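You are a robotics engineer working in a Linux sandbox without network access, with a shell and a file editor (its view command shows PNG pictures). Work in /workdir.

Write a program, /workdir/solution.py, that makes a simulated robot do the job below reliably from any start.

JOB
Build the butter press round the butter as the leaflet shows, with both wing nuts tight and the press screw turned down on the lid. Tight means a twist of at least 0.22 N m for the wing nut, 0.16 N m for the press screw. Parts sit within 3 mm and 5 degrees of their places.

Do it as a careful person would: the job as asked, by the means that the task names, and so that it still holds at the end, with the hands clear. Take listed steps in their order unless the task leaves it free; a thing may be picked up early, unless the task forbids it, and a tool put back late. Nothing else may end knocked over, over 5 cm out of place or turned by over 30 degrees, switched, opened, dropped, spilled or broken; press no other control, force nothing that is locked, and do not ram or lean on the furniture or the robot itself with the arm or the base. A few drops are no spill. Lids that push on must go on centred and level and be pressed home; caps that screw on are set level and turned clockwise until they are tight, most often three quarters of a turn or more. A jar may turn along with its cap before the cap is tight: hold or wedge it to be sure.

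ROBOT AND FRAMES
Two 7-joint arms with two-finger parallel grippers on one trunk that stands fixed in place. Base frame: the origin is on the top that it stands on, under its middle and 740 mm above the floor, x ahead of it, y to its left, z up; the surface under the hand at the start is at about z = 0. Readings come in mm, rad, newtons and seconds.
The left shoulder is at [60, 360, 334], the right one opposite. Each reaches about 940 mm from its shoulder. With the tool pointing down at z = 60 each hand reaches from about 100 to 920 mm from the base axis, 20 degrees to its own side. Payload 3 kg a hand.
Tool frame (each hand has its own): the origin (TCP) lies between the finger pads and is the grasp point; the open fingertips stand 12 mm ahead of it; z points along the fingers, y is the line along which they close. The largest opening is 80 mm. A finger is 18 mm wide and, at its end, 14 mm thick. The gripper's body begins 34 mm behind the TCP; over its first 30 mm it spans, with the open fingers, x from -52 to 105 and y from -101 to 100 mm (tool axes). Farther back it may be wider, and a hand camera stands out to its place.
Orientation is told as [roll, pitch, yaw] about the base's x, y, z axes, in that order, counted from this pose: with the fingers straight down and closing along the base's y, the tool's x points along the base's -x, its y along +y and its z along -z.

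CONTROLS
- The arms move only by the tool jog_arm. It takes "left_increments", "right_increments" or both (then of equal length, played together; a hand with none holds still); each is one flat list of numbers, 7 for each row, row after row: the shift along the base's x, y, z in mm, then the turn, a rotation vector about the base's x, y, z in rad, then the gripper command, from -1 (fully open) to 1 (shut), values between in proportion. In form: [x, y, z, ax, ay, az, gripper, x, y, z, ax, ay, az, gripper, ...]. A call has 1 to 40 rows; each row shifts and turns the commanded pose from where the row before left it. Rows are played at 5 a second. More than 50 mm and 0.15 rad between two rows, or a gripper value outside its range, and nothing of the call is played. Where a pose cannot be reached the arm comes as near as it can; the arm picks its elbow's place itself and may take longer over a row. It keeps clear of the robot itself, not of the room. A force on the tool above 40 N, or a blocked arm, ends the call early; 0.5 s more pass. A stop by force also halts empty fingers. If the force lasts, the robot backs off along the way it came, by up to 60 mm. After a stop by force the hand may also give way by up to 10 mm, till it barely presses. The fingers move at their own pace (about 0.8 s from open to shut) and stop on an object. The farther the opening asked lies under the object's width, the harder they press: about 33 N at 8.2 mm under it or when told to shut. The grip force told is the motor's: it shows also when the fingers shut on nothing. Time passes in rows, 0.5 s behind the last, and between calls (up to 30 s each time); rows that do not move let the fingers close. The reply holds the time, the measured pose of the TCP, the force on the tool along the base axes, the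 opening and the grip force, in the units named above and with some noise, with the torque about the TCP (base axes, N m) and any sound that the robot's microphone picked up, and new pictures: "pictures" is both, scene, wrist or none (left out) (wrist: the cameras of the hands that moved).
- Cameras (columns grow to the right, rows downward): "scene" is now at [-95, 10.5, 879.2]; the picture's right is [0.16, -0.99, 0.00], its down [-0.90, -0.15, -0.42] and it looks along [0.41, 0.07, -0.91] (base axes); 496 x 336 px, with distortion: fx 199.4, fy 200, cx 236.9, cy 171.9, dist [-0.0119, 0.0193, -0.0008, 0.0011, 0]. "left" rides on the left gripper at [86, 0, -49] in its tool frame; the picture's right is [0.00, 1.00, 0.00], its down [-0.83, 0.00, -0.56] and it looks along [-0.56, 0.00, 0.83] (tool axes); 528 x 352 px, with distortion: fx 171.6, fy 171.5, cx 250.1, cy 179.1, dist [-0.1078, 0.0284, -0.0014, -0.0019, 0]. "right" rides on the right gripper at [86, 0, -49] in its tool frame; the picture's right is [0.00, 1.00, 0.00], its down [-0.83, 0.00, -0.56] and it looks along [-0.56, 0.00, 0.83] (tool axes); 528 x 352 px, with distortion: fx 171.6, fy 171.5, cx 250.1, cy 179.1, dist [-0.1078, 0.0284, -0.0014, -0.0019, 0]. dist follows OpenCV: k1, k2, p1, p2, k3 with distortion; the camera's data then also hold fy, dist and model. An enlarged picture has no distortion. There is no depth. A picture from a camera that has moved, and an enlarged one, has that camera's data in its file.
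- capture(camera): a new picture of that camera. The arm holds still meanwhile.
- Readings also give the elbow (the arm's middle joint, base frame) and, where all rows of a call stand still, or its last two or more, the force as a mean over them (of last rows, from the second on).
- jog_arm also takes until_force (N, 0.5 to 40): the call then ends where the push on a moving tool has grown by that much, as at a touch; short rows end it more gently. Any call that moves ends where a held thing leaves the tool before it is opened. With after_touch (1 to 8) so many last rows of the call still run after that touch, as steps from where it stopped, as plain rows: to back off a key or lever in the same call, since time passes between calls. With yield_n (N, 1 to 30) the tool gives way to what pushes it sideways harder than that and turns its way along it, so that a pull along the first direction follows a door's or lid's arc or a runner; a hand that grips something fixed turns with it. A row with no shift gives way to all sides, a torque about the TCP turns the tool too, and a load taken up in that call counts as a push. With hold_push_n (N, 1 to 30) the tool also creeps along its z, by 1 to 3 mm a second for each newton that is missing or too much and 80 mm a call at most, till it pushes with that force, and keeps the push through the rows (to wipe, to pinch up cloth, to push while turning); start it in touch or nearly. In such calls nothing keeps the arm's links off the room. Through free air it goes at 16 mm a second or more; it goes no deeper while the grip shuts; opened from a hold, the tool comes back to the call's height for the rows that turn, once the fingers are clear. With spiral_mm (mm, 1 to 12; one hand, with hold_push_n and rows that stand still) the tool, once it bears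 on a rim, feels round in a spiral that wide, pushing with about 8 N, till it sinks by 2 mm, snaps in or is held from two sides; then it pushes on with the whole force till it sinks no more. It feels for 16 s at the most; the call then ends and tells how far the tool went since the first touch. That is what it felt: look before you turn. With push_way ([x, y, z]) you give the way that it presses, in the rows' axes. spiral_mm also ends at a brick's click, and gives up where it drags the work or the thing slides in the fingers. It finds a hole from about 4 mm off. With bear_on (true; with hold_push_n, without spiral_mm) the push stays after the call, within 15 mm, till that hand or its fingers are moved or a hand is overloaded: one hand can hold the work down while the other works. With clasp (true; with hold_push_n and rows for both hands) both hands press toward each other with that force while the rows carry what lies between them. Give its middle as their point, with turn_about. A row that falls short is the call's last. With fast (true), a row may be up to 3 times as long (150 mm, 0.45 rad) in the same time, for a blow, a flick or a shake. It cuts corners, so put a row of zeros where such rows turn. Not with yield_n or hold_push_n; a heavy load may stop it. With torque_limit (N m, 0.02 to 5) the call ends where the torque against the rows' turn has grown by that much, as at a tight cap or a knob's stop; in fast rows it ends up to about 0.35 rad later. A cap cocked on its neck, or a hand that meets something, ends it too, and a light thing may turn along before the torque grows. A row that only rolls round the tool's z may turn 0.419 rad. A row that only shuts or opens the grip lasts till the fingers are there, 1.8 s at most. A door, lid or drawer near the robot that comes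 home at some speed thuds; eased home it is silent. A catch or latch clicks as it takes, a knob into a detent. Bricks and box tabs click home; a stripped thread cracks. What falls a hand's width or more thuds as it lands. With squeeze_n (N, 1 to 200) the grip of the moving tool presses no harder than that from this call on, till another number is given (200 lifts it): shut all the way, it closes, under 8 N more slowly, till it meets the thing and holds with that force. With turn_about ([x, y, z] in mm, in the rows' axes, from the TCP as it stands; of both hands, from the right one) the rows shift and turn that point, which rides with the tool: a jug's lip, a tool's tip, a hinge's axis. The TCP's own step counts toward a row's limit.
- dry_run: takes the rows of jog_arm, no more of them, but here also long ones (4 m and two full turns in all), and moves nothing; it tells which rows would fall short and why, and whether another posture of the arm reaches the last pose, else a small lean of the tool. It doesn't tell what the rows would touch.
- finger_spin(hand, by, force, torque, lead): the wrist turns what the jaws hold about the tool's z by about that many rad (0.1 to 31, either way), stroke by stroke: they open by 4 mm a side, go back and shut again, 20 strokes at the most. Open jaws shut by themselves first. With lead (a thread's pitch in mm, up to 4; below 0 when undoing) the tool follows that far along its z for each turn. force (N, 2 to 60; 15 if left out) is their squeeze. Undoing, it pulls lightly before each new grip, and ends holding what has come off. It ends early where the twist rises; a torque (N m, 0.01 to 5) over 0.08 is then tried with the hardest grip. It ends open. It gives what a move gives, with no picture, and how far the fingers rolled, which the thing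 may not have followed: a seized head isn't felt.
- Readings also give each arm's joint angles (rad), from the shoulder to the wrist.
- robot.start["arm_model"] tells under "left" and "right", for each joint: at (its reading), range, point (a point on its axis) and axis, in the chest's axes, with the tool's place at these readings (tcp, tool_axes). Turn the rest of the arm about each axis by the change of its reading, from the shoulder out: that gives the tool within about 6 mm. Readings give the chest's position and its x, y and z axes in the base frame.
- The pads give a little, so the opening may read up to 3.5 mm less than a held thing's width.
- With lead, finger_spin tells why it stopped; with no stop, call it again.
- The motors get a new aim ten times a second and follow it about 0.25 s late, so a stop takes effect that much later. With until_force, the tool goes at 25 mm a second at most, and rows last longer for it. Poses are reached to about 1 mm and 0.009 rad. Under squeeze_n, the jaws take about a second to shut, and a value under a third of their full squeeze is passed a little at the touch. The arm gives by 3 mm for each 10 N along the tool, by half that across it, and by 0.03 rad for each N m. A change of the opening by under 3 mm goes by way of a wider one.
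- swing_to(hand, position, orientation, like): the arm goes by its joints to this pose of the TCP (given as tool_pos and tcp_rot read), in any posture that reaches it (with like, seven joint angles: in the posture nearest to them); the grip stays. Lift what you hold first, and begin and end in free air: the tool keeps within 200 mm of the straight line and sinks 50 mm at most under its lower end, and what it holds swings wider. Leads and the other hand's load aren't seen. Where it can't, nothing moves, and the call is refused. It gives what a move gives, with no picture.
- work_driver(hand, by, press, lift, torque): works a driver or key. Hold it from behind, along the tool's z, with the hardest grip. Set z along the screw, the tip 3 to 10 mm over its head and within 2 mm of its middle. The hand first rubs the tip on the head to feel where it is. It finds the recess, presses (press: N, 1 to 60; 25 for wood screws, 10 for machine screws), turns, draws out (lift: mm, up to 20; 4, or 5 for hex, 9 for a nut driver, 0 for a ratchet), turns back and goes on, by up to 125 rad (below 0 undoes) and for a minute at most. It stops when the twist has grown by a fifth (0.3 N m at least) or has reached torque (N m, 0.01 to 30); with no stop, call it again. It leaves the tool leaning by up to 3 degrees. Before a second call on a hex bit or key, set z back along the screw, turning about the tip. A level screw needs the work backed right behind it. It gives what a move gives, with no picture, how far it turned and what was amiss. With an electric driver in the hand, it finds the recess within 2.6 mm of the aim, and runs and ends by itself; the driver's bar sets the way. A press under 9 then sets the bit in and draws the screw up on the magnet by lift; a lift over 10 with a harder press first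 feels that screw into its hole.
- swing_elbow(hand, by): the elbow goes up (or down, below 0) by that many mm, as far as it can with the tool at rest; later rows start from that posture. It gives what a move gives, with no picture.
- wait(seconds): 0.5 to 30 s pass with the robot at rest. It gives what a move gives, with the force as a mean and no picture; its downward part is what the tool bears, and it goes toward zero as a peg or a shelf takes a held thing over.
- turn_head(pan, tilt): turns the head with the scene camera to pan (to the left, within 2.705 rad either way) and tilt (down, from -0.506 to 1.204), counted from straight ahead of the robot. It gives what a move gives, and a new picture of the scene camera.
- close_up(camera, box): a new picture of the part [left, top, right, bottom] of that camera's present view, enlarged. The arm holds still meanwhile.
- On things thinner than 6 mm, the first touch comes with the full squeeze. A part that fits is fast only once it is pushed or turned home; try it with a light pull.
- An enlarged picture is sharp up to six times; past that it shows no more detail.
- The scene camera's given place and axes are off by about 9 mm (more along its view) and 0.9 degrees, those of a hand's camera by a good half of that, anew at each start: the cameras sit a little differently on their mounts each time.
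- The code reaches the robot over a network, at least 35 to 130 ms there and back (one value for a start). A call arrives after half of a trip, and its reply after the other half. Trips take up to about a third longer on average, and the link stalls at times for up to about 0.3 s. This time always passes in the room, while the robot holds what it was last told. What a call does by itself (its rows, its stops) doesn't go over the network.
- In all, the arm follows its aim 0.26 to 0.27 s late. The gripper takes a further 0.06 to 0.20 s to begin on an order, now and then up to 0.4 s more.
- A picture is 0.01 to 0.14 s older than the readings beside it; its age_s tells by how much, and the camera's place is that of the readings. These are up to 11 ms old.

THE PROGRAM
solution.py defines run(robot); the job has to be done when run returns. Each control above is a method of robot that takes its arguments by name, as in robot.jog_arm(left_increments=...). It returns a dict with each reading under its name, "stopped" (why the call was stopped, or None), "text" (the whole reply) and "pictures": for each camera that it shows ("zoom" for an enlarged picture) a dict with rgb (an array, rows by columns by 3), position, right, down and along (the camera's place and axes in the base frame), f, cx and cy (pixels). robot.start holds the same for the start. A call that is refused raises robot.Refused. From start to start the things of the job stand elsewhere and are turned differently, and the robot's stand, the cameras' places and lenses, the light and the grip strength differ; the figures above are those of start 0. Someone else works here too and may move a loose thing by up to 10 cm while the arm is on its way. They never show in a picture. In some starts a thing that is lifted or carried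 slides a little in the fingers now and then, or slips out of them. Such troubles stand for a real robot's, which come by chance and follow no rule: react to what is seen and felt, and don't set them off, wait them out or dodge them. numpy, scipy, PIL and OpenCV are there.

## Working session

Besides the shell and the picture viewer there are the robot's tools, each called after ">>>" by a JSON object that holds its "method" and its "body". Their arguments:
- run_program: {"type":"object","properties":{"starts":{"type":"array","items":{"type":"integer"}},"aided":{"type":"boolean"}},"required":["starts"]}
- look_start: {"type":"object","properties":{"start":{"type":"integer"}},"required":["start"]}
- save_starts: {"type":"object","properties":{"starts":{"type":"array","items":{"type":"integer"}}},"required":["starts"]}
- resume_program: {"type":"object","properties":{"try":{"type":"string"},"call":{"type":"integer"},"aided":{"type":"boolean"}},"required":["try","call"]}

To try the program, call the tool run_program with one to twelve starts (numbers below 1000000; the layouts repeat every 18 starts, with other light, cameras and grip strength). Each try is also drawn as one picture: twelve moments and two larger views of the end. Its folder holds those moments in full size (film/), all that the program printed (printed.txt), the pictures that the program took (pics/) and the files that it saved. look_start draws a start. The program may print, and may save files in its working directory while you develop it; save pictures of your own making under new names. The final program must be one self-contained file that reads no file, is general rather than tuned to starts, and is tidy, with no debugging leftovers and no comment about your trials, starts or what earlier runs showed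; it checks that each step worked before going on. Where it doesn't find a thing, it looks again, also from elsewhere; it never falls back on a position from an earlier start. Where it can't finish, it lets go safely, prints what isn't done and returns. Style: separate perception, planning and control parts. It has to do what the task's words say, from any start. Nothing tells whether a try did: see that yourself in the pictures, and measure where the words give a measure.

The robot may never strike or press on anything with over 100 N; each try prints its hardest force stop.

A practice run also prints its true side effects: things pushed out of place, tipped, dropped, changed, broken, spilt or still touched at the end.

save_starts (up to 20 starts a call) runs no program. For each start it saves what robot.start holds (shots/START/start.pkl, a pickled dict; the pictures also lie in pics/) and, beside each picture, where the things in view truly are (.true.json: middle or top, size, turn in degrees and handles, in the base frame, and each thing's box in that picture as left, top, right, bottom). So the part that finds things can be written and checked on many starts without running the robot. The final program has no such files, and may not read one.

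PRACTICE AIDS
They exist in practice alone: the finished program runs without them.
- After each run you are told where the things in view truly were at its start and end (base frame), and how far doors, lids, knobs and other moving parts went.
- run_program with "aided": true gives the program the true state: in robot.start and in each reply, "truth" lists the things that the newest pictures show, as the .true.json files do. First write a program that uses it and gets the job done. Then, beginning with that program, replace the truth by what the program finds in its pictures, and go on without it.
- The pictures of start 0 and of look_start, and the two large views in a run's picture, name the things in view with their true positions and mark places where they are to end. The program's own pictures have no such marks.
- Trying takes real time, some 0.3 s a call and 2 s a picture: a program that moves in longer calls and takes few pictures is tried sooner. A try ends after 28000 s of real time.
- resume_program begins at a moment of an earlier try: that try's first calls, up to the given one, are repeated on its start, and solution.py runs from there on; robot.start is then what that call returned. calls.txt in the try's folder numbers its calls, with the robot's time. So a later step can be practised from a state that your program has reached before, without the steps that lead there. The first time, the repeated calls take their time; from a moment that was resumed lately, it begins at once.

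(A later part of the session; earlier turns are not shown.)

>>> {"method": "run_program", "body": {"starts": [109,112,113,114,115,116,117,119,120,122,123,129], "aided": true}}

```text
start 109: the program ran to its end; ended at 1140 s after 553 calls; force stops 0; side effects: none; picture: runs/027_start109/film.png
truly, at the start (base frame, mm): press board middle [292.0, 46.0, 79.0], turned -82.0 degrees; pattern plate middle [327.0, 257.0, 9.0], turned -110.0 degrees; butter block middle [295.0, 459.0, 24.0], turned -84.0 degrees; long mould side middle [419.0, 395.0, 45.0], turned -95.0 degrees; short mould end middle [444.0, -122.0, 40.0], turned -80.0 degrees; brass clamp middle [280.0, -141.0, 18.0], turned -92.0 degrees; long mould side middle [471.0, 391.0, 45.0], turned -95.0 degrees; short mould end middle [454.0, -181.0, 40.0], turned -80.0 degrees; brass clamp middle [234.0, -178.0, 18.0], turned -98.0 degrees; pressing lid middle [346.0, -229.0, 17.0], turned -85.0 degrees; crossbar middle [496.0, 72.0, 11.0], turned -90.0 degrees; wing nut middle [148.0, -194.0, 11.0], turned -110.0 degrees; wing nut middle [366.0, -328.0, 11.0], turned -74.0 degrees; press screw middle [464.0, -239.0, 44.0], turned -80.0 degrees; leaflet middle [638.0, 70.0, 133.0], turned -90.0 degrees; grooved block middle [445.0, 393.0, 9.0], turned -95.0 degrees
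truly, at the end (base frame, mm): press board middle [292.0, 45.0, 79.0], turned -81.0 degrees; long mould side middle [258.0, 40.0, 55.0], turned -82.0 degrees; short mould end middle [301.0, -10.0, 60.0], turned -81.0 degrees; brass clamp middle [302.0, -25.0, 82.0], turned -82.0 degrees; long mould side middle [326.0, 51.0, 55.0], turned 98.0 degrees; short mould end middle [284.0, 101.0, 60.0], turned -82.0 degrees; brass clamp middle [281.0, 116.0, 82.0], turned -81.0 degrees; pressing lid middle [293.0, 46.0, 97.0], turned -81.0 degrees; crossbar middle [292.0, 45.0, 137.0], turned -81.0 degrees; wing nut middle [276.0, 152.0, 157.0], turned -61.0 degrees; wing nut middle [308.0, -61.0, 157.0], turned -64.0 degrees; press screw middle [292.0, 45.0, 150.0], turned -77.0 degrees
Trouble: the fingers did not get the nut.

start 112: the program ran to its end; ended at 1170 s after 566 calls; force stops 0; side effects: none; picture: runs/027_start112/film.png
truly, at the start (base frame, mm): press board middle [317.0, 53.0, 79.0], turned -104.0 degrees; pattern plate middle [203.0, 275.0, 9.0], turned -60.0 degrees; butter block middle [275.0, 444.0, 24.0], turned -110.0 degrees; long mould side middle [429.0, 357.0, 45.0], turned -107.0 degrees; short mould end middle [480.0, -132.0, 40.0], turned -91.0 degrees; brass clamp middle [359.0, -124.0, 18.0], turned -102.0 degrees; long mould side middle [479.0, 342.0, 45.0], turned -107.0 degrees; short mould end middle [479.0, -192.0, 40.0], turned -91.0 degrees; brass clamp middle [209.0, -150.0, 18.0], turned -75.0 degrees; pressing lid middle [332.0, -251.0, 17.0], turned -92.0 degrees; crossbar middle [469.0, 56.0, 11.0], turned -82.0 degrees; wing nut middle [229.0, -249.0, 11.0], turned -112.0 degrees; wing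 nut middle [181.0, -220.0, 11.0], turned -116.0 degrees; press screw middle [479.0, -250.0, 44.0], turned -91.0 degrees; leaflet middle [638.0, 70.0, 133.0], turned -90.0 degrees; grooved block middle [454.0, 349.0, 9.0], turned -107.0 degrees
truly, at the end (base frame, mm): press board middle [317.0, 53.0, 79.0], turned -105.0 degrees; butter block middle [317.0, 53.0, 60.0], turned -104.0 degrees; long mould side middle [284.0, 62.0, 55.0], turned -104.0 degrees; short mould end middle [303.0, -2.0, 60.0], turned -105.0 degrees; brass clamp middle [334.0, 121.0, 82.0], turned -105.0 degrees; long mould side middle [350.0, 45.0, 55.0], turned 75.0 degrees; short mould end middle [331.0, 108.0, 60.0], turned -105.0 degrees; brass clamp middle [300.0, -15.0, 82.0], turned -105.0 degrees; pressing lid middle [316.0, 53.0, 97.0], turned -104.0 degrees; crossbar middle [317.0, 52.0, 137.0], turned -104.0 degrees; wing nut middle [290.0, -51.0, 157.0], turned -86.0 degrees; wing nut middle [344.0, 158.0, 157.0], turned -88.0 degrees; press screw middle [317.0, 52.0, 150.0], turned -102.0 degrees
Trouble: the arm fell short.

start 113: the program ran to its end; ended at 670 s after 324 calls; force stops 0; side effects: none; picture: runs/027_start113/film.png
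truly, at the start (base frame, mm): press board middle [309.0, 49.0, 79.0], turned -75.0 degrees; pattern plate middle [319.0, 280.0, 9.0], turned -92.0 degrees; butter block middle [275.0, 438.0, 24.0], turned -127.0 degrees; long mould side middle [427.0, 372.0, 45.0], turned -79.0 degrees; short mould end middle [473.0, -170.0, 40.0], turned -99.0 degrees; brass clamp middle [259.0, -121.0, 18.0], turned -84.0 degrees; long mould side middle [478.0, 381.0, 45.0], turned -79.0 degrees; short mould end middle [463.0, -229.0, 40.0], turned -99.0 degrees; brass clamp middle [290.0, -185.0, 18.0], turned -95.0 degrees; pressing lid middle [325.0, -303.0, 17.0], turned -76.0 degrees; crossbar middle [462.0, 98.0, 11.0], turned -83.0 degrees; wing nut middle [201.0, -203.0, 11.0], turned -86.0 degrees; wing nut middle [215.0, -337.0, 11.0], turned -104.0 degrees; press screw middle [454.0, -286.0, 44.0], turned -99.0 degrees; leaflet middle [633.0, 65.0, 133.0], turned -90.0 degrees; grooved block middle [453.0, 376.0, 9.0], turned -79.0 degrees
truly, at the end (base frame, mm): press board middle [309.0, 49.0, 79.0], turned -75.0 degrees; butter block middle [310.0, 49.0, 60.0], turned 105.0 degrees; long mould side middle [343.0, 58.0, 55.0], turned 105.0 degrees; short mould end middle [295.0, 104.0, 60.0], turned -75.0 degrees; brass clamp middle [227.0, -139.0, 7.0], turned 70.0 degrees; long mould side middle [276.0, 41.0, 55.0], turned -75.0 degrees; short mould end middle [324.0, -6.0, 60.0], turned -75.0 degrees; brass clamp middle [292.0, 117.0, 82.0], turned -75.0 degrees; pressing lid middle [325.0, -303.0, 17.0], turned -76.0 degrees; crossbar middle [316.0, 277.0, 11.0], turned -37.0 degrees; wing nut middle [201.0, -203.0, 11.0], turned -86.0 degrees; wing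 nut middle [215.0, -337.0, 11.0], turned -104.0 degrees; copper hopper middle [244.0, -475.0, 21.0], turned -90.0 degrees; oak grip middle [304.0, -580.0, 19.0], turned -90.0 degrees; leaflet middle [633.0, 65.0, 133.0], turned -90.0 degrees
Trouble: the part slipped out of the fingers.
Trouble: the fingers did not get the clamp.
Trouble: the fingers did not get the clamp.
Trouble: the fingers did not get the clamp.
Trouble: the fingers did not get the clamp.
FAILED Trouble('it was tried too often')

start 114: the program ran to its end; ended at 890 s after 430 calls; force stops 0; side effects: none; picture: runs/027_start114/film.png
truly, at the start (base frame, mm): press board middle [309.0, 47.0, 79.0], turned -103.0 degrees; pattern plate middle [275.0, 315.0, 9.0], turned -112.0 degrees; butter block middle [280.0, 465.0, 24.0], turned -99.0 degrees; long mould side middle [404.0, 392.0, 45.0], turned -96.0 degrees; short mould end middle [449.0, -144.0, 40.0], turned -95.0 degrees; brass clamp middle [273.0, -125.0, 18.0], turned -95.0 degrees; long mould side middle [456.0, 387.0, 45.0], turned -96.0 degrees; short mould end middle [444.0, -204.0, 40.0], turned -95.0 degrees; brass clamp middle [250.0, -164.0, 18.0], turned -90.0 degrees; pressing lid middle [343.0, -242.0, 17.0], turned -84.0 degrees; crossbar middle [462.0, 57.0, 11.0], turned -95.0 degrees; wing nut middle [140.0, -168.0, 11.0], turned -127.0 degrees; wing nut middle [390.0, -337.0, 11.0], turned -93.0 degrees; press screw middle [439.0, -262.0, 44.0], turned -95.0 degrees; grooved block middle [430.0, 389.0, 9.0], turned -96.0 degrees; leaflet middle [622.0, -7.0, 133.0], turned -87.0 degrees
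truly, at the end (base frame, mm): press board middle [308.0, 47.0, 79.0], turned -103.0 degrees; pattern plate middle [308.0, 46.0, 31.0], turned -103.0 degrees; butter block middle [308.0, 46.0, 60.0], turned -102.0 degrees; long mould side middle [275.0, 55.0, 55.0], turned -103.0 degrees; short mould end middle [322.0, 102.0, 60.0], turned -103.0 degrees; brass clamp middle [273.0, -125.0, 18.0], turned -95.0 degrees; long mould side middle [342.0, 39.0, 55.0], turned 77.0 degrees; short mould end middle [295.0, -8.0, 60.0], turned -103.0 degrees; brass clamp middle [292.0, -22.0, 82.0], turned -103.0 degrees; pressing lid middle [343.0, -242.0, 17.0], turned -84.0 degrees; crossbar middle [149.0, 109.0, 11.0], turned -95.0 degrees; wing nut middle [140.0, -168.0, 11.0], turned -127.0 degrees; wing nut middle [390.0, -337.0, 11.0], turned -93.0 degrees; press screw middle [440.0, -262.0, 44.0], turned -95.0 degrees; grooved block middle [430.0, 389.0, 9.0], turned -96.0 degrees; butter dish middle [280.0, 465.0, 5.0], turned -99.0 degrees
Trouble: the plate is not where it was.
Trouble: the end does not go in.
Trouble: no hand can bring the clamp to its place.
Trouble: no hand can bring the clamp to its place.
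Trouble: no hand can bring the clamp to its place.
Trouble: no hand can bring the clamp to its place.
Trouble: no hand can bring the clamp to its place.
FAILED Trouble('it was tried too often')

start 115: the program ran to its end; ended at 874 s after 422 calls; force stops 0; side effects: none; picture: runs/027_start115/film.png
truly, at the start (base frame, mm): press board middle [338.0, 33.0, 79.0], turned -90.0 degrees; pattern plate middle [157.0, 219.0, 9.0], turned -126.0 degrees; butter block middle [230.0, 475.0, 24.0], turned -98.0 degrees; long mould side middle [421.0, 366.0, 45.0], turned -64.0 degrees; short mould end middle [473.0, -176.0, 40.0], turned -107.0 degrees; brass clamp middle [170.0, -48.0, 18.0], turned -61.0 degrees; long mould side middle [468.0, 389.0, 45.0], turned -64.0 degrees; short mould end middle [455.0, -233.0, 40.0], turned -107.0 degrees; brass clamp middle [223.0, -140.0, 18.0], turned -93.0 degrees; pressing lid middle [332.0, -206.0, 17.0], turned -101.0 degrees; crossbar middle [475.0, 35.0, 11.0], turned -94.0 degrees; wing nut middle [145.0, -147.0, 11.0], turned -95.0 degrees; wing nut middle [245.0, -358.0, 11.0], turned -73.0 degrees; press screw middle [438.0, -289.0, 44.0], turned -107.0 degrees; grooved block middle [444.0, 377.0, 9.0], turned -64.0 degrees; leaflet middle [638.0, 70.0, 133.0], turned -90.0 degrees
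truly, at the end (base frame, mm): press board middle [338.0, 33.0, 79.0], turned -90.0 degrees; long mould side middle [372.0, 32.0, 55.0], turned 90.0 degrees; short mould end middle [338.0, -24.0, 60.0], turned -91.0 degrees; brass clamp middle [338.0, -38.0, 82.0], turned -91.0 degrees; long mould side middle [304.0, 33.0, 55.0], turned -90.0 degrees; short mould end middle [338.0, 88.0, 60.0], turned -91.0 degrees; brass clamp middle [339.0, 102.0, 82.0], turned -91.0 degrees; pressing lid middle [339.0, 32.0, 97.0], turned -90.0 degrees; crossbar middle [314.0, -369.0, 17.0], turned 163.0 degrees; wing nut middle [145.0, -147.0, 11.0], turned -95.0 degrees; wing nut middle [242.0, -375.0, 11.0], turned 4.0 degrees; press screw middle [438.0, -289.0, 44.0], turned -107.0 degrees; grooved block middle [444.0, 377.0, 9.0], turned -64.0 degrees; butter dish middle [230.0, 475.0, 5.0], turned -98.0 degrees; leaflet middle [638.0, 70.0, 133.0], turned -90.0 degrees
Trouble: the plate is not where it was.
Trouble: the part slipped out of the fingers.
Trouble: the part slipped out of the fingers.
Trouble: the part slipped out of the fingers.
Trouble: the crossbar was not found.
Trouble: the crossbar was not found.
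Trouble: the crossbar was not found.
FAILED Trouble('it was tried too often')

start 116: the program ran to its end; ended at 1289 s after 638 calls; force stops 0; side effects: none; picture: runs/027_start116/film.png
truly, at the start (base frame, mm): press board middle [328.0, 73.0, 79.0], turned -94.0 degrees; pattern plate middle [160.0, 188.0, 9.0], turned -97.0 degrees; butter block middle [320.0, 437.0, 24.0], turned -69.0 degrees; long mould side middle [437.0, 345.0, 45.0], turned -86.0 degrees; short mould end middle [453.0, -178.0, 40.0], turned -87.0 degrees; brass clamp middle [191.0, -117.0, 18.0], turned -70.0 degrees; long mould side middle [489.0, 349.0, 45.0], turned -86.0 degrees; short mould end middle [457.0, -237.0, 40.0], turned -87.0 degrees; brass clamp middle [330.0, -115.0, 18.0], turned -101.0 degrees; pressing lid middle [334.0, -201.0, 17.0], turned -93.0 degrees; crossbar middle [476.0, -2.0, 11.0], turned -77.0 degrees; wing nut middle [144.0, -248.0, 11.0], turned -66.0 degrees; wing nut middle [244.0, -320.0, 11.0], turned -121.0 degrees; press screw middle [460.0, -295.0, 44.0], turned -87.0 degrees; grooved block middle [463.0, 347.0, 9.0], turned -86.0 degrees; leaflet middle [638.0, 70.0, 133.0], turned -90.0 degrees
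truly, at the end (base frame, mm): press board middle [329.0, 73.0, 79.0], turned -94.0 degrees; butter block middle [331.0, 74.0, 60.0], turned 86.0 degrees; long mould side middle [363.0, 70.0, 55.0], turned 86.0 degrees; short mould end middle [324.0, 16.0, 60.0], turned -95.0 degrees; brass clamp middle [334.0, 143.0, 82.0], turned -95.0 degrees; long mould side middle [295.0, 76.0, 55.0], turned -94.0 degrees; short mould end middle [333.0, 130.0, 60.0], turned -95.0 degrees; brass clamp middle [323.0, 4.0, 82.0], turned -95.0 degrees; pressing lid middle [329.0, 72.0, 97.0], turned -95.0 degrees; crossbar middle [329.0, 74.0, 137.0], turned -95.0 degrees; wing nut middle [321.0, -35.0, 157.0], turned -74.0 degrees; wing nut middle [337.0, 181.0, 157.0], turned -122.0 degrees; press screw middle [329.0, 74.0, 150.0], turned -78.0 degrees
Trouble: the fingers did not get the plate.

start 117: the program ran to its end; ended at 1111 s after 531 calls; force stops 0; side effects: none; picture: runs/027_start117/film.png
truly, at the start (base frame, mm): press board middle [328.0, 64.0, 79.0], turned -84.0 degrees; pattern plate middle [269.0, 327.0, 9.0], turned -116.0 degrees; butter block middle [255.0, 477.0, 24.0], turned -112.0 degrees; long mould side middle [435.0, 385.0, 45.0], turned -61.0 degrees; short mould end middle [463.0, -197.0, 40.0], turned -78.0 degrees; brass clamp middle [180.0, -98.0, 18.0], turned -88.0 degrees; long mould side middle [481.0, 410.0, 45.0], turned -61.0 degrees; short mould end middle [476.0, -255.0, 40.0], turned -78.0 degrees; brass clamp middle [341.0, -195.0, 18.0], turned -83.0 degrees; pressing lid middle [353.0, -286.0, 17.0], turned -91.0 degrees; crossbar middle [477.0, -3.0, 11.0], turned -98.0 degrees; wing nut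 middle [217.0, -234.0, 11.0], turned -103.0 degrees; wing nut middle [276.0, -277.0, 11.0], turned -102.0 degrees; press screw middle [488.0, -312.0, 44.0], turned -78.0 degrees; leaflet middle [638.0, 70.0, 133.0], turned -90.0 degrees; grooved block middle [458.0, 398.0, 9.0], turned -61.0 degrees
truly, at the end (base frame, mm): press board middle [328.0, 64.0, 79.0], turned -84.0 degrees; long mould side middle [362.0, 67.0, 55.0], turned 96.0 degrees; short mould end middle [322.0, 119.0, 60.0], turned -84.0 degrees; brass clamp middle [336.0, -6.0, 82.0], turned -84.0 degrees; long mould side middle [294.0, 60.0, 55.0], turned -84.0 degrees; short mould end middle [334.0, 7.0, 60.0], turned -84.0 degrees; brass clamp middle [320.0, 134.0, 82.0], turned -84.0 degrees; pressing lid middle [328.0, 64.0, 97.0], turned -84.0 degrees; crossbar middle [328.0, 65.0, 137.0], turned -83.0 degrees; wing nut middle [340.0, -43.0, 157.0], turned -65.0 degrees; wing nut middle [316.0, 171.0, 157.0], turned -67.0 degrees; press screw middle [328.0, 65.0, 150.0], turned -84.0 degrees

start 119: the program ran to its end; ended at 632 s after 289 calls; force stops 1, the hardest at 40 N; side effects: none; picture: runs/027_start119/film.png
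truly, at the start (base frame, mm): press board middle [312.0, 38.0, 79.0], turned -88.0 degrees; pattern plate middle [162.0, 231.0, 9.0], turned -111.0 degrees; butter block middle [245.0, 459.0, 24.0], turned -77.0 degrees; long mould side middle [427.0, 371.0, 45.0], turned -72.0 degrees; short mould end middle [461.0, -213.0, 40.0], turned -87.0 degrees; brass clamp middle [277.0, -131.0, 18.0], turned -90.0 degrees; long mould side middle [477.0, 387.0, 45.0], turned -72.0 degrees; short mould end middle [464.0, -273.0, 40.0], turned -87.0 degrees; brass clamp middle [313.0, -192.0, 18.0], turned -90.0 degrees; pressing lid middle [338.0, -288.0, 17.0], turned -93.0 degrees; crossbar middle [464.0, 110.0, 11.0], turned -92.0 degrees; wing nut middle [211.0, -275.0, 11.0], turned -102.0 degrees; wing nut middle [271.0, -340.0, 11.0], turned -86.0 degrees; press screw middle [467.0, -331.0, 44.0], turned -87.0 degrees; leaflet middle [638.0, 70.0, 133.0], turned -90.0 degrees; holding block middle [464.0, -273.0, 12.0], turned -87.0 degrees
truly, at the end (base frame, mm): press board middle [319.0, 29.0, 79.0], turned -89.0 degrees; pattern plate middle [319.0, 29.0, 31.0], turned 91.0 degrees; butter block middle [245.0, 456.0, 24.0], turned -79.0 degrees; long mould side middle [427.0, 371.0, 45.0], turned -72.0 degrees; short mould end middle [461.0, -213.0, 40.0], turned -87.0 degrees; brass clamp middle [277.0, -131.0, 18.0], turned -90.0 degrees; long mould side middle [477.0, 387.0, 45.0], turned -72.0 degrees; short mould end middle [464.0, -273.0, 40.0], turned -87.0 degrees; brass clamp middle [313.0, -192.0, 18.0], turned -90.0 degrees; pressing lid middle [338.0, -288.0, 17.0], turned -93.0 degrees; crossbar middle [389.0, 228.0, 11.0], turned -1.0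 degrees; wing nut middle [211.0, -275.0, 11.0], turned -102.0 degrees; wing nut middle [271.0, -340.0, 11.0], turned -86.0 degrees; press screw middle [467.0, -331.0, 44.0], turned -87.0 degrees; butter dish middle [245.0, 459.0, 5.0], turned -77.0 degrees; grooved block middle [452.0, 379.0, 9.0], turned -72.0 degrees
Trouble: the part slipped out of the fingers.
Trouble: the plate is not where it was.
Trouble: the hand met something on its way.
Trouble: the fingers met something beside the butter.
Trouble: the fingers met something beside the butter.
Trouble: the fingers met something beside the butter.
Trouble: the fingers met something beside the butter.
FAILED Trouble('it was tried too often')

start 120: the program ran to its end; ended at 422 s after 140 calls; force stops 0; side effects: none; picture: runs/027_start120/film.png
truly, at the start (base frame, mm): press board middle [271.0, 67.0, 79.0], turned -104.0 degrees; pattern plate middle [215.0, 288.0, 9.0], turned -128.0 degrees; butter block middle [239.0, 474.0, 24.0], turned -73.0 degrees; long mould side middle [413.0, 338.0, 45.0], turned -110.0 degrees; short mould end middle [474.0, -168.0, 40.0], turned -100.0 degrees; brass clamp middle [216.0, -133.0, 18.0], turned -98.0 degrees; long mould side middle [461.0, 320.0, 45.0], turned -110.0 degrees; short mould end middle [464.0, -228.0, 40.0], turned -100.0 degrees; brass clamp middle [183.0, -180.0, 18.0], turned -95.0 degrees; pressing lid middle [319.0, -257.0, 17.0], turned -86.0 degrees; crossbar middle [455.0, 80.0, 11.0], turned -101.0 degrees; wing nut middle [157.0, -242.0, 11.0], turned -96.0 degrees; wing nut middle [340.0, -354.0, 11.0], turned -79.0 degrees; press screw middle [454.0, -285.0, 44.0], turned -100.0 degrees; grooved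 block middle [437.0, 329.0, 9.0], turned -110.0 degrees; holding block middle [464.0, -228.0, 12.0], turned -100.0 degrees
truly, at the end (base frame, mm): press board middle [271.0, 67.0, 79.0], turned -104.0 degrees; pattern plate middle [215.0, 288.0, 9.0], turned -128.0 degrees; butter block middle [239.0, 474.0, 24.0], turned -73.0 degrees; long mould side middle [413.0, 338.0, 45.0], turned -110.0 degrees; short mould end middle [474.0, -168.0, 40.0], turned -100.0 degrees; brass clamp middle [216.0, -133.0, 18.0], turned -98.0 degrees; long mould side middle [461.0, 320.0, 45.0], turned -110.0 degrees; short mould end middle [464.0, -228.0, 40.0], turned -100.0 degrees; brass clamp middle [183.0, -180.0, 18.0], turned -95.0 degrees; pressing lid middle [319.0, -257.0, 17.0], turned -86.0 degrees; crossbar middle [455.0, 80.0, 11.0], turned -101.0 degrees; wing nut middle [157.0, -242.0, 11.0], turned -96.0 degrees; wing nut middle [340.0, -354.0, 11.0], turned -79.0 degrees; press screw middle [454.0, -285.0, 44.0], turned -100.0 degrees; grooved block middle [437.0, 329.0, 9.0], turned -110.0 degrees; butter dish middle [239.0, 474.0, 5.0], turned -73.0 degrees
Trouble: no hand can bring the plate to its place.
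Trouble: no hand can bring the plate to its place.
Trouble: no hand can bring the plate to its place.
Trouble: no hand can bring the plate to its place.
Trouble: no hand can bring the plate to its place.
FAILED Trouble('it was tried too often')

start 122: the program ran to its end; ended at 348 s after 121 calls; force stops 0; side effects: none; picture: runs/027_start122/film.png
truly, at the start (base frame, mm): press board middle [301.0, 50.0, 79.0], turned -71.0 degrees; pattern plate middle [179.0, 279.0, 9.0], turned -115.0 degrees; butter block middle [258.0, 458.0, 24.0], turned -112.0 degrees; long mould side middle [401.0, 424.0, 45.0], turned -102.0 degrees; short mould end middle [463.0, -210.0, 40.0], turned -87.0 degrees; brass clamp middle [298.0, -132.0, 18.0], turned -99.0 degrees; long mould side middle [452.0, 413.0, 45.0], turned -102.0 degrees; short mould end middle [466.0, -270.0, 40.0], turned -87.0 degrees; brass clamp middle [256.0, -190.0, 18.0], turned -86.0 degrees; pressing lid middle [326.0, -280.0, 17.0], turned -90.0 degrees; crossbar middle [470.0, -11.0, 11.0], turned -87.0 degrees; wing nut middle [196.0, -140.0, 11.0], turned -113.0 degrees; wing nut middle [167.0, -223.0, 11.0], turned -54.0 degrees; press screw middle [469.0, -328.0, 44.0], turned -87.0 degrees; grooved block middle [426.0, 419.0, 9.0], turned -102.0 degrees; leaflet middle [619.0, 70.0, 133.0], turned -87.0 degrees
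truly, at the end (base frame, mm): press board middle [301.0, 50.0, 79.0], turned -71.0 degrees; pattern plate middle [179.0, 279.0, 9.0], turned -115.0 degrees; butter block middle [258.0, 458.0, 24.0], turned -112.0 degrees; long mould side middle [401.0, 424.0, 45.0], turned -102.0 degrees; short mould end middle [463.0, -210.0, 40.0], turned -87.0 degrees; brass clamp middle [298.0, -132.0, 18.0], turned -99.0 degrees; long mould side middle [452.0, 413.0, 45.0], turned -102.0 degrees; short mould end middle [466.0, -270.0, 40.0], turned -87.0 degrees; brass clamp middle [256.0, -190.0, 18.0], turned -86.0 degrees; pressing lid middle [326.0, -280.0, 17.0], turned -90.0 degrees; crossbar middle [470.0, -11.0, 11.0], turned -87.0 degrees; wing nut middle [196.0, -140.0, 11.0], turned -113.0 degrees; wing nut middle [167.0, -223.0, 11.0], turned -54.0 degrees; press screw middle [469.0, -328.0, 44.0], turned -87.0 degrees; grooved block middle [426.0, 419.0, 9.0], turned -102.0 degrees; butter dish middle [258.0, 458.0, 5.0], turned -112.0 degrees
Trouble: no hand can bring the plate to its place.
Trouble: no hand can bring the plate to its place.
Trouble: no hand can bring the plate to its place.
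Trouble: no hand can bring the plate to its place.
Trouble: no hand can bring the plate to its place.
FAILED Trouble('it was tried too often')

start 123: the program ran to its end; ended at 466 s after 145 calls; force stops 2, the hardest at 40 N; side effects: none; picture: runs/027_start123/film.png
truly, at the start (base frame, mm): press board middle [294.0, 45.0, 79.0], turned -88.0 degrees; pattern plate middle [193.0, 299.0, 9.0], turned -68.0 degrees; butter block middle [298.0, 456.0, 24.0], turned -96.0 degrees; long mould side middle [399.0, 377.0, 45.0], turned -87.0 degrees; short mould end middle [472.0, -157.0, 40.0], turned -99.0 degrees; brass clamp middle [339.0, -139.0, 18.0], turned -85.0 degrees; long mould side middle [451.0, 380.0, 45.0], turned -87.0 degrees; short mould end middle [462.0, -216.0, 40.0], turned -99.0 degrees; brass clamp middle [228.0, -187.0, 18.0], turned -102.0 degrees; pressing lid middle [348.0, -255.0, 17.0], turned -96.0 degrees; crossbar middle [457.0, 143.0, 11.0], turned -94.0 degrees; wing nut middle [150.0, -245.0, 11.0], turned -105.0 degrees; wing nut middle [259.0, -333.0, 11.0], turned -82.0 degrees; press screw middle [453.0, -274.0, 44.0], turned -99.0 degrees; grooved block middle [425.0, 379.0, 9.0], turned -87.0 degrees; leaflet middle [638.0, 70.0, 133.0], turned -90.0 degrees
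truly, at the end (base frame, mm): press board middle [294.0, 45.0, 79.0], turned -88.0 degrees; pattern plate middle [196.0, 304.0, 9.0], turned -82.0 degrees; butter block middle [298.0, 456.0, 24.0], turned -96.0 degrees; long mould side middle [399.0, 377.0, 45.0], turned -87.0 degrees; short mould end middle [472.0, -157.0, 40.0], turned -99.0 degrees; brass clamp middle [339.0, -139.0, 18.0], turned -85.0 degrees; long mould side middle [451.0, 380.0, 45.0], turned -87.0 degrees; short mould end middle [462.0, -216.0, 40.0], turned -99.0 degrees; brass clamp middle [228.0, -187.0, 18.0], turned -102.0 degrees; pressing lid middle [348.0, -255.0, 17.0], turned -96.0 degrees; crossbar middle [457.0, 143.0, 11.0], turned -94.0 degrees; wing nut middle [150.0, -245.0, 11.0], turned -105.0 degrees; wing nut middle [259.0, -333.0, 11.0], turned -82.0 degrees; press screw middle [453.0, -274.0, 44.0], turned -99.0 degrees; butter dish middle [298.0, 456.0, 5.0], turned -96.0 degrees; grooved block middle [425.0, 379.0, 9.0], turned -87.0 degrees
Trouble: the hand met something on its way.
Trouble: the hand met something on its way.
Trouble: no hand can bring the plate to its place.
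Trouble: no hand can bring the plate to its place.
Trouble: the hand met something on its way.
FAILED Trouble('it was tried too often')

start 129: the program ran to its end; ended at 1185 s after 555 calls; force stops 0; side effects: none; picture: runs/027_start129/film.png
truly, at the start (base frame, mm): press board middle [322.0, 84.0, 79.0], turned -92.0 degrees; pattern plate middle [196.0, 185.0, 9.0], turned -91.0 degrees; butter block middle [276.0, 466.0, 24.0], turned -86.0 degrees; long mould side middle [417.0, 386.0, 45.0], turned -111.0 degrees; short mould end middle [450.0, -156.0, 40.0], turned -92.0 degrees; brass clamp middle [179.0, -101.0, 18.0], turned -78.0 degrees; long mould side middle [465.0, 367.0, 45.0], turned -111.0 degrees; short mould end middle [448.0, -216.0, 40.0], turned -92.0 degrees; brass clamp middle [188.0, -186.0, 18.0], turned -55.0 degrees; pressing lid middle [329.0, -291.0, 17.0], turned -104.0 degrees; crossbar middle [493.0, 60.0, 11.0], turned -91.0 degrees; wing nut middle [196.0, -260.0, 11.0], turned -119.0 degrees; wing nut middle [249.0, -316.0, 11.0], turned -79.0 degrees; press screw middle [447.0, -274.0, 44.0], turned -92.0 degrees; leaflet middle [629.0, 13.0, 133.0], turned -89.0 degrees; holding block middle [448.0, -216.0, 12.0], turned -92.0 degrees
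truly, at the end (base frame, mm): press board middle [322.0, 84.0, 79.0], turned -93.0 degrees; long mould side middle [287.0, 86.0, 55.0], turned -92.0 degrees; short mould end middle [324.0, 140.0, 60.0], turned -93.0 degrees; brass clamp middle [319.0, 15.0, 82.0], turned -93.0 degrees; long mould side middle [356.0, 83.0, 55.0], turned 87.0 degrees; short mould end middle [319.0, 28.0, 60.0], turned -93.0 degrees; brass clamp middle [325.0, 155.0, 82.0], turned -93.0 degrees; pressing lid middle [322.0, 85.0, 97.0], turned -92.0 degrees; crossbar middle [322.0, 84.0, 137.0], turned -92.0 degrees; wing nut middle [317.0, -24.0, 157.0], turned -73.0 degrees; wing nut middle [327.0, 192.0, 157.0], turned -74.0 degrees; press screw middle [322.0, 84.0, 150.0], turned -90.0 degrees
Trouble: the fingers met something beside the crossbar.
```

```bash
cd /workdir; ls; wc -l src/*; ls runs 2>/dev/null | tail; cat lg
```

```text
allplan
ba1.py
ba2.py
ba3.py
ba4.py
build.py
dev.py
dev_reach.py
dv.py
e1.py
e2.py
e3.py
e4.py
ed.py
kin.py
lg
lib.py
mont.py
pics
runs
scenes.py
shots
solution.py
src
start0
t1.py
t10.py
t11.py
t12.py
t2.py
t3.py
t4.py
t5.py
t6.py
t7.py
t8.py
t9.py
tmp
vis0.py
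vv.py
x1.py
x2.py
x3.py
x4.py
x5.py
x6.py
x7.py
xlib.py
  209 src/a_geometry.py
  162 src/b_kit.py
  341 src/c_perception.py
  485 src/d_planning.py
  196 src/e_control.py
  366 src/f_job.py
 1759 total
027_start113
027_start114
027_start115
027_start116
027_start117
027_start119
027_start120
027_start122
027_start123
027_start129
#!/bin/bash
# lg RUN [from-call] [to-call] [width]
d=$(ls -d /workdir/runs/$1 /workdir/runs/$1* 2>/dev/null | head -1)
grep -v -E ' (detect|found) ' $d/log.txt | awk -v a=${2:-0} -v b=${3:-99999} '($1+0>=a && $1+0<=b) || /^[A-Za-z<]/' | grep -v -E "dry ok|^  File|^    +[~^a-z]|CHECKPOINT|Traceback" | cut -c1-${4:-230}
```

```bash
cd /workdir; cat src/a_geometry.py src/b_kit.py
```

```text
"""Builds the butter press round the butter, step by step as its leaflet shows.

Lengths are in mm, angles in rad, and poses are 4 x 4 matrices in the base frame.
The file has five parts: geometry, the kit, perception, planning and control,
and at the end the job itself.
"""
import functools
import heapq
import itertools
from dataclasses import dataclass, field

import cv2
import numpy as np
from scipy.spatial.transform import Rotation

# ======================================================================================
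# Geometry
# ======================================================================================

UP = np.array([0.0, 0.0, 1.0])


def shift(x=0.0, y=0.0, z=0.0):
    pose = np.eye(4)
    pose[:3, 3] = x, y, z
    return pose


def turn(x=0.0, y=0.0, z=0.0):
    """The pose that turns by the rotation vector (x, y, z)."""
    pose = np.eye(4)
    pose[:3, :3] = cv2.Rodrigues(np.array([x, y, z], float))[0]
    return pose


def turn_about(point, angle):
    """The pose that turns about an upright axis through a point."""
    return shift(*point) @ turn(z=angle) @ shift(*-point)


def inverse(pose):
    result = np.eye(4)
    result[:3, :3] = pose[:3, :3].T
    result[:3, 3] = -pose[:3, :3].T @ pose[:3, 3]
    return result


def apply(pose, points):
    return np.asarray(points, float) @ pose[:3, :3].T + pose[:3, 3]


def rotation_vector(pose):
    return Rotation.from_matrix(pose[:3, :3]).as_rotvec()


def difference(start, end):
    """Shift and rotation vector, in base axes, that lead from one pose to another."""
    return np.r_[end[:3, 3] - start[:3, 3], rotation_vector(end[:3, :3] @ start[:3, :3].T)]


def advance(pose, step):
    """The opposite of difference."""
    result = turn(*step[3:]) @ pose
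    result[:3, 3] = pose[:3, 3] + step[:3]
    return result


def heading(pose):
    return float(np.arctan2(pose[1, 0], pose[0, 0]))


def wrap(angle):
    return (angle + np.pi) % (2 * np.pi) - np.pi


def unit(vectors):
    return vectors / (np.linalg.norm(vectors, axis=-1, keepdims=True) + 1e-12)


def norm(vector):
    return float(np.linalg.norm(vector))


def lean(pose):
    """How far a pose's z is from upright."""
    return float(np.arccos(min(abs(pose[2, 2]), 1)))


def levelled(pose, height):
    return shift(*pose[:2, 3], height) @ turn(z=heading(pose))


DOWN = np.diag([-1.0, 1.0, -1.0, 1.0])       # the tool at roll, pitch and yaw of zero


class Shape:
    """A rigid thing: solid boxes and upright cylinders, and the edges a camera can follow."""

    SPACING = 3.0

    def __init__(self):
        self.boxes, self.cylinders = [], []
        self.points, self.tangents = np.zeros((0, 3)), np.zeros((0, 3))

    def _add_edge(self, points, tangents):
        self.points = np.vstack([self.points, points])
        self.tangents = np.vstack([self.tangents, unit(tangents)])

    def line(self, start, end):
        start, span = np.array(start, float), np.subtract(end, start)
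        count = int(np.clip(norm(span) / self.SPACING, 3, 24))
        steps = np.linspace(0, 1, count + 2)[1:-1, None]
        self._add_edge(start + steps * span, np.tile(span, (count, 1)))
        return self

    def loop(self, corners):
        for start, end in zip(corners, corners[1:] + corners[:1]):
            self.line(start, end)
        return self

    def rectangle(self, x, y, z):
        return self.loop([(x[0], y[0], z), (x[1], y[0], z), (x[1], y[1], z), (x[0], y[1], z)])

    def circle(self, x, y, z, radius):
        angles = np.linspace(0, 2 * np.pi, int(np.clip(4 * radius, 18, 40)), endpoint=False)
        outward = np.c_[np.cos(angles), np.sin(angles), 0 * angles]
        self._add_edge([x, y, z] + radius * outward, np.cross(UP, outward))
        return self

    def solid(self, x, y, z):
        self.boxes.append(np.sort(np.array([x, y, z], float), axis=1).T)
        return self

    def box(self, x, y, z, chamfer=0.0):
        """A solid box with its edges; the lower ones may be chamfered."""
        self.solid(x, y, (z[0] + chamfer, z[1]))
        self.rectangle(x, y, z[1]).rectangle(x, y, z[0] + chamfer)
        for corner in itertools.product(x, y):
            self.line((*corner, z[0] + chamfer), (*corner, z[1]))
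        if chamfer:
            x, y = ((low + chamfer, high - chamfer) for low, high in (sorted(x), sorted(y)))
            self.solid(x, y, z).rectangle(x, y, z[0])
        return self

    def cylinder(self, x, y, radius, z, rims=()):
        self.cylinders.append((x, y, radius, *z))
        for height in rims:
            self.circle(x, y, height, radius)
        return self

    def joined(self, other, pose):
        """This shape together with another that stands upright in it."""
        whole = Shape()
        corners = (apply(pose, list(itertools.product(*box.T))) for box in other.boxes)
        whole.boxes = self.boxes + [np.array([points.min(0), points.max(0)]) for points in corners]
        whole.cylinders = self.cylinders + [(*apply(pose, [x, y, 0])[:2], radius, low + pose[2, 3], high + pose[2, 3])
                                            for x, y, radius, low, high in other.cylinders]
        whole._add_edge(self.points, self.tangents)
        whole._add_edge(apply(pose, other.points), other.tangents @ pose[:3, :3].T)
        return whole

    def hull_boxes(self):
        """Lower and upper corners of boxes that hold all the solids."""
        rounds = [[(x - r, y - r, low), (x + r, y + r, high)] for x, y, r, low, high in self.cylinders]
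        return np.array(self.boxes + rounds, float)

    def corners(self):
        boxes = self.hull_boxes()
        return np.array(list(itertools.product(*zip(boxes[:, 0].min(0), boxes[:, 1].max(0)))))

    def centre(self):
        return self.corners().mean(0)

    def edges_from(self, eye):
        """Points and tangents of all edges, with the cylinders' outlines as seen from eye."""
        points, tangents = [self.points], [self.tangents]
        for x, y, radius, low, high in self.cylinders:
            distance = np.hypot(eye[0] - x, eye[1] - y)
            if distance > radius:
                heights = np.linspace(low, high, int(np.clip((high - low) / 2.5, 4, 14)) + 2)[1:-1]
                toward = np.arctan2(eye[1] - y, eye[0] - x)
                for angle in toward + np.array([-1, 1]) * np.arccos(radius / distance):
                    foot = [x + radius * np.cos(angle), y + radius * np.sin(angle), 0]
                    points.append(foot + heights[:, None] * UP)
                    tangents.append(np.tile(UP, (len(heights), 1)))
        return np.vstack(points), np.vstack(tangents)

    def blocks(self, eye, points, shrink=0.2):
        """Which of the straight ways from eye to the points pass through a solid."""
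        way = points - eye
        way[np.abs(way) < 1e-9] = 1e-9
        blocked = np.zeros(len(points), bool)
        for low, high in self.boxes:
            a, b = (low + shrink - eye) / way, (high - shrink - eye) / way
            blocked |= np.minimum(a, b).max(1).clip(min=0) < np.maximum(a, b).min(1).clip(max=1)
        for x, y, radius, low, high in self.cylinders:
            offset = eye[:2] - [x, y]
            square = (way[:, :2] ** 2).sum(1)
            middle = -way[:, :2] @ offset / square
            half = middle ** 2 - (offset @ offset - (radius - shrink) ** 2) / square
            half = np.sqrt(half.clip(min=0))
            a, b = (low + shrink - eye[2]) / way[:, 2], (high - shrink - eye[2]) / way[:, 2]
            enter = np.maximum(middle - half, np.minimum(a, b)).clip(min=0)
            blocked |= enter < np.minimum(middle + half, np.maximum(a, b)).clip(max=1)
        return blocked


def span(half):
    return (-half, half)


# ======================================================================================
# The kit. A part's origin is the middle of its underside; the board's x is its long axis.
# ======================================================================================

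TOP = 28.0                      # height of the board's top
RIM = TOP + 64.0                # height of the mould's rim
SHOULDER, STUD = 126.0, 158.0   # heights of the posts' shoulders and of their threaded tips
POST = 108.0                    # from the board's middle to a post

# Colours as redness, blueness and brightness against the mat (logarithms), and their spreads.
DARK_WOOD = (0.41, -0.08, -0.40), (0.12, 0.12, 0.45)
BROWN_WOOD = (0.47, -0.28, -0.25), (0.10, 0.12, 0.60)
AMBER_WOOD = (0.40, -0.28, 0.15), (0.10, 0.12, 0.40)
PALE_WOOD = (0.30, -0.17, 0.33), (0.10, 0.12, 0.35)
YELLOW = (0.23, -0.38, 0.52), (0.10, 0.15, 0.35)
BRASS = (0.35, -0.65, 0.10), (0.22, 0.33, 1.00)
WHITE = (0.16, 0.07, 0.50), (0.09, 0.10, 0.40)


@dataclass(eq=False)
class Kind:
    """A sort of thing as it stands on the table."""
    shape: Shape
    foot: float                 # height of its underside
    patches: list               # colour, x values, y values and height of spots on its upper faces
    period: float = np.pi       # the turn after which it looks the same; 0 if it is round
    holder: str = ""            # what it comes standing in
    sockets: tuple = ()         # and where in that
    faintest: float = 0.45      # the least that its edges agree with a close view of it


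@dataclass(eq=False)
class Thing:
    name: str
    shape: Shape
    pose: np.ndarray = field(default_factory=shift)
    kind: Kind = None

    def centre(self):
        return apply(self.pose, self.shape.centre())

    def surroundings(self, margin):
        """The corners of a box that leaves a margin round it."""
        corners = self.shape.corners()
        return apply(self.pose, corners + margin * np.sign(corners - self.shape.centre()) * [1, 1, 0.2])

    def at(self, pose):
        return Thing(self.name, self.shape, pose, self.kind)


def board_shape():
    shape = Shape().box(span(130), span(70), (0, TOP)).rectangle(span(35.7), span(17.6), TOP)
    for sign in (-1, 1):
        shape.rectangle(span(78.75), (sign * 26.9, sign * 42.1), TOP)
        shape.cylinder(sign * POST, 0, 12, (TOP, TOP + 3), rims=[TOP + 3])
        shape.cylinder(sign * POST, 0, 8, (TOP + 3, SHOULDER), rims=[SHOULDER])
        shape.cylinder(sign * POST, 0, 4, (SHOULDER, STUD))
    return shape


def side_shape():
    """The grooves face the side's +y."""
    shape = Shape().solid(span(78), (-7, 2), (0, 74))
    for x in (-78, -63.5), span(49.5), (63.5, 78):
        shape.solid(x, (0, 7), (0, 74))
    half = [(78, -7), (78, 7), (63.5, 7), (63.5, 2), (49.5, 2), (49.5, 7)]
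    outline = half + [(-x, y) for x, y in half[::-1]]
    for x, y in itertools.product(span(78), span(7)):
        shape.line((x, y, 2), (x, y, 74))
    return shape.loop([(x, y, 74) for x, y in outline]).rectangle(span(78), span(7), 2)


def clamp_shape():
    shape = Shape().solid(span(6.5), span(49.25), (29, 36)).rectangle(span(6.5), span(49.25), 36)
    for sign in (-1, 1):
        shape.solid(span(6.5), (sign * 42, sign * 49.25), (0, 36))
        shape.line((sign * 6.5, -42, 29), (sign * 6.5, 42, 29))
        for x in span(6.5):
            shape.line((x, sign * 49.25, 2), (x, sign * 49.25, 36)).line((x, sign * 42, 2), (x, sign * 42, 29))
    return shape


def crossbar_shape():
    shape = Shape().box(span(125), span(17), (0, 20)).circle(0, 0, 22, 12).circle(0, 0, 22, 7)
    return shape.circle(-POST, 0, 20, 4.7).circle(POST, 0, 20, 4.7)


def nut_shape():
    shape = Shape().cylinder(0, 0, 8.9, (0.5, 13), rims=[0.5, 12.6]).circle(0, 0, 13, 4.1)
    for sign in (-1, 1):
        shape.solid((sign * 8, sign * 15), span(2), (7, 15)).solid((sign * 14, sign * 20), span(2), (13, 22))
        for y in span(2):
            wing = [(sign * x, y, z) for x, z in ((8.5, 14.5), (15, 22), (20, 22), (21, 16), (16, 9))]
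            for start, end in zip(wing, wing[1:]):
                shape.line(start, end)
    return shape


def screw_shape():
    shape = Shape().cylinder(0, 0, 4.5, (0, 14), rims=[0]).cylinder(0, 0, 6, (14, 54.5))
    return shape.cylinder(0, 0, 20.5, (54.5, 70.3), rims=[54.5, 70.3])


def butter_shape():
    shape = Shape().solid(span(45), span(23), (0, 39)).rectangle(span(45.2), span(23.2), 39.2)
    for corner in itertools.product(span(45.2), span(23.2)):
        shape.line((*corner, 2), (*corner, 38))
    return shape.rectangle(span(45.2), span(23.2), 0.8)


KINDS = {
    "board": Kind(board_shape(), 0, [(DARK_WOOD, (-120, -60, 0, 60, 120), (-56, 56), TOP)]),
    "crossbar": Kind(crossbar_shape(), 0, [(DARK_WOOD, (-90, -60, -30, 30, 60, 90), (0,), 20)]),
    "rack": Kind(Shape().box(span(90), span(48), (0, 18)), 0, [(BROWN_WOOD, (-84, 84), (-42, 0, 42), 18)]),
    "side": Kind(side_shape(), 8, [(PALE_WOOD, (-70, -35, 0, 35, 70), (0,), 74)], 2 * np.pi, "rack", [(0, 26)]),
    "block": Kind(Shape().box(span(85), span(43), (0, 24)), 0, [(BROWN_WOOD, (-78, -30, 28, 78), (-37, 37), 24)]),
    "end": Kind(Shape().box(span(6.5), span(32), (0, 64), chamfer=2), 8,
                [(PALE_WOOD, (0,), (-24, -8, 8, 24), 64)], np.pi, "block", [(-60, 0), (0, 0)]),
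    "screw": Kind(screw_shape(), 8, [(DARK_WOOD, (-11, 0, 11), (-11, 0, 11), 72)], 0, "block", [(57.5, 0)], 0.3),
    "butter": Kind(butter_shape(), 4, [(YELLOW, (-35, 0, 35), (-14, 14), 40)]),
    "lid": Kind(Shape().box(span(49), span(26.5), (0, 14), chamfer=2).cylinder(0, 0, 12, (14, 34), rims=[34]), 0,
                [(PALE_WOOD, (-40, 40), (-18, 18), 14), (DARK_WOOD, (-5, 5), (-5, 5), 34)]),
    "plate": Kind(Shape().box(span(49), span(26.5), (6, 18)).solid(span(35), span(17), (0, 6)), 0,
                  [(AMBER_WOOD, (-40, 0, 40), (-18, 0, 18), 18)]),
    "clamp": Kind(clamp_shape(), 0, [(BRASS, (0,), (-40, -20, 0, 20, 40), 36)]),
    "nut": Kind(nut_shape(), 0, [(BRASS, (0,), (-6, 6), 13), (BRASS, (-17, 17), (0,), 22),
                                 (BRASS, (-11, 11), (0,), 17)]),
}
COUNTS = {"side": 2, "end": 2, "clamp": 2, "nut": 2}
DISH = Shape().solid(span(62), span(42), (-4, 8))       # under the butter, from the butter's origin
LEAFLET_LEAN = 0.46
CLUTTER_HEIGHT = 100.0


def finger_shape(opening):
    shape = Shape()
    for sign in (-1, 1):
        for x, y, z in (9.5, (0, 14.5), (-8, 12)), (11, (7, 22), (-19, -8)), (13, (10, 27), (-34, -19)):
            shape.solid(span(x), sign * (opening / 2 + np.array(y)), z)
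    return shape


HAND_BODY = (Shape().solid(span(22), span(101), (-50, -34)).solid(span(32), span(101), (-100, -50))
             .solid((-52, 0), span(15), (-76, -44))             # the plug
             .solid((0, 105), span(16), (-80, -34))             # the camera and its bracket
             .solid(span(50), span(50), (-290, -100))           # the wrist
             .solid(span(24), (-92, 0), (-158, -108)))          # and its handle
FOREARM = Shape().solid(span(52), (-55, 130), (-260, 52))
HAND_OUTLINE = (105, 0, -50), (-52, 0, -60), (0, -101, -50), (0, 101, -50)


def visible_hand(opening):
    """What the hand's camera sees of its own hand."""
    return finger_shape(opening + 0.6).solid(span(23), span(101), (-70, -35))


def hand_shape(opening):
    shape = finger_shape(opening)
    shape.boxes += HAND_BODY.boxes
    return shape
```

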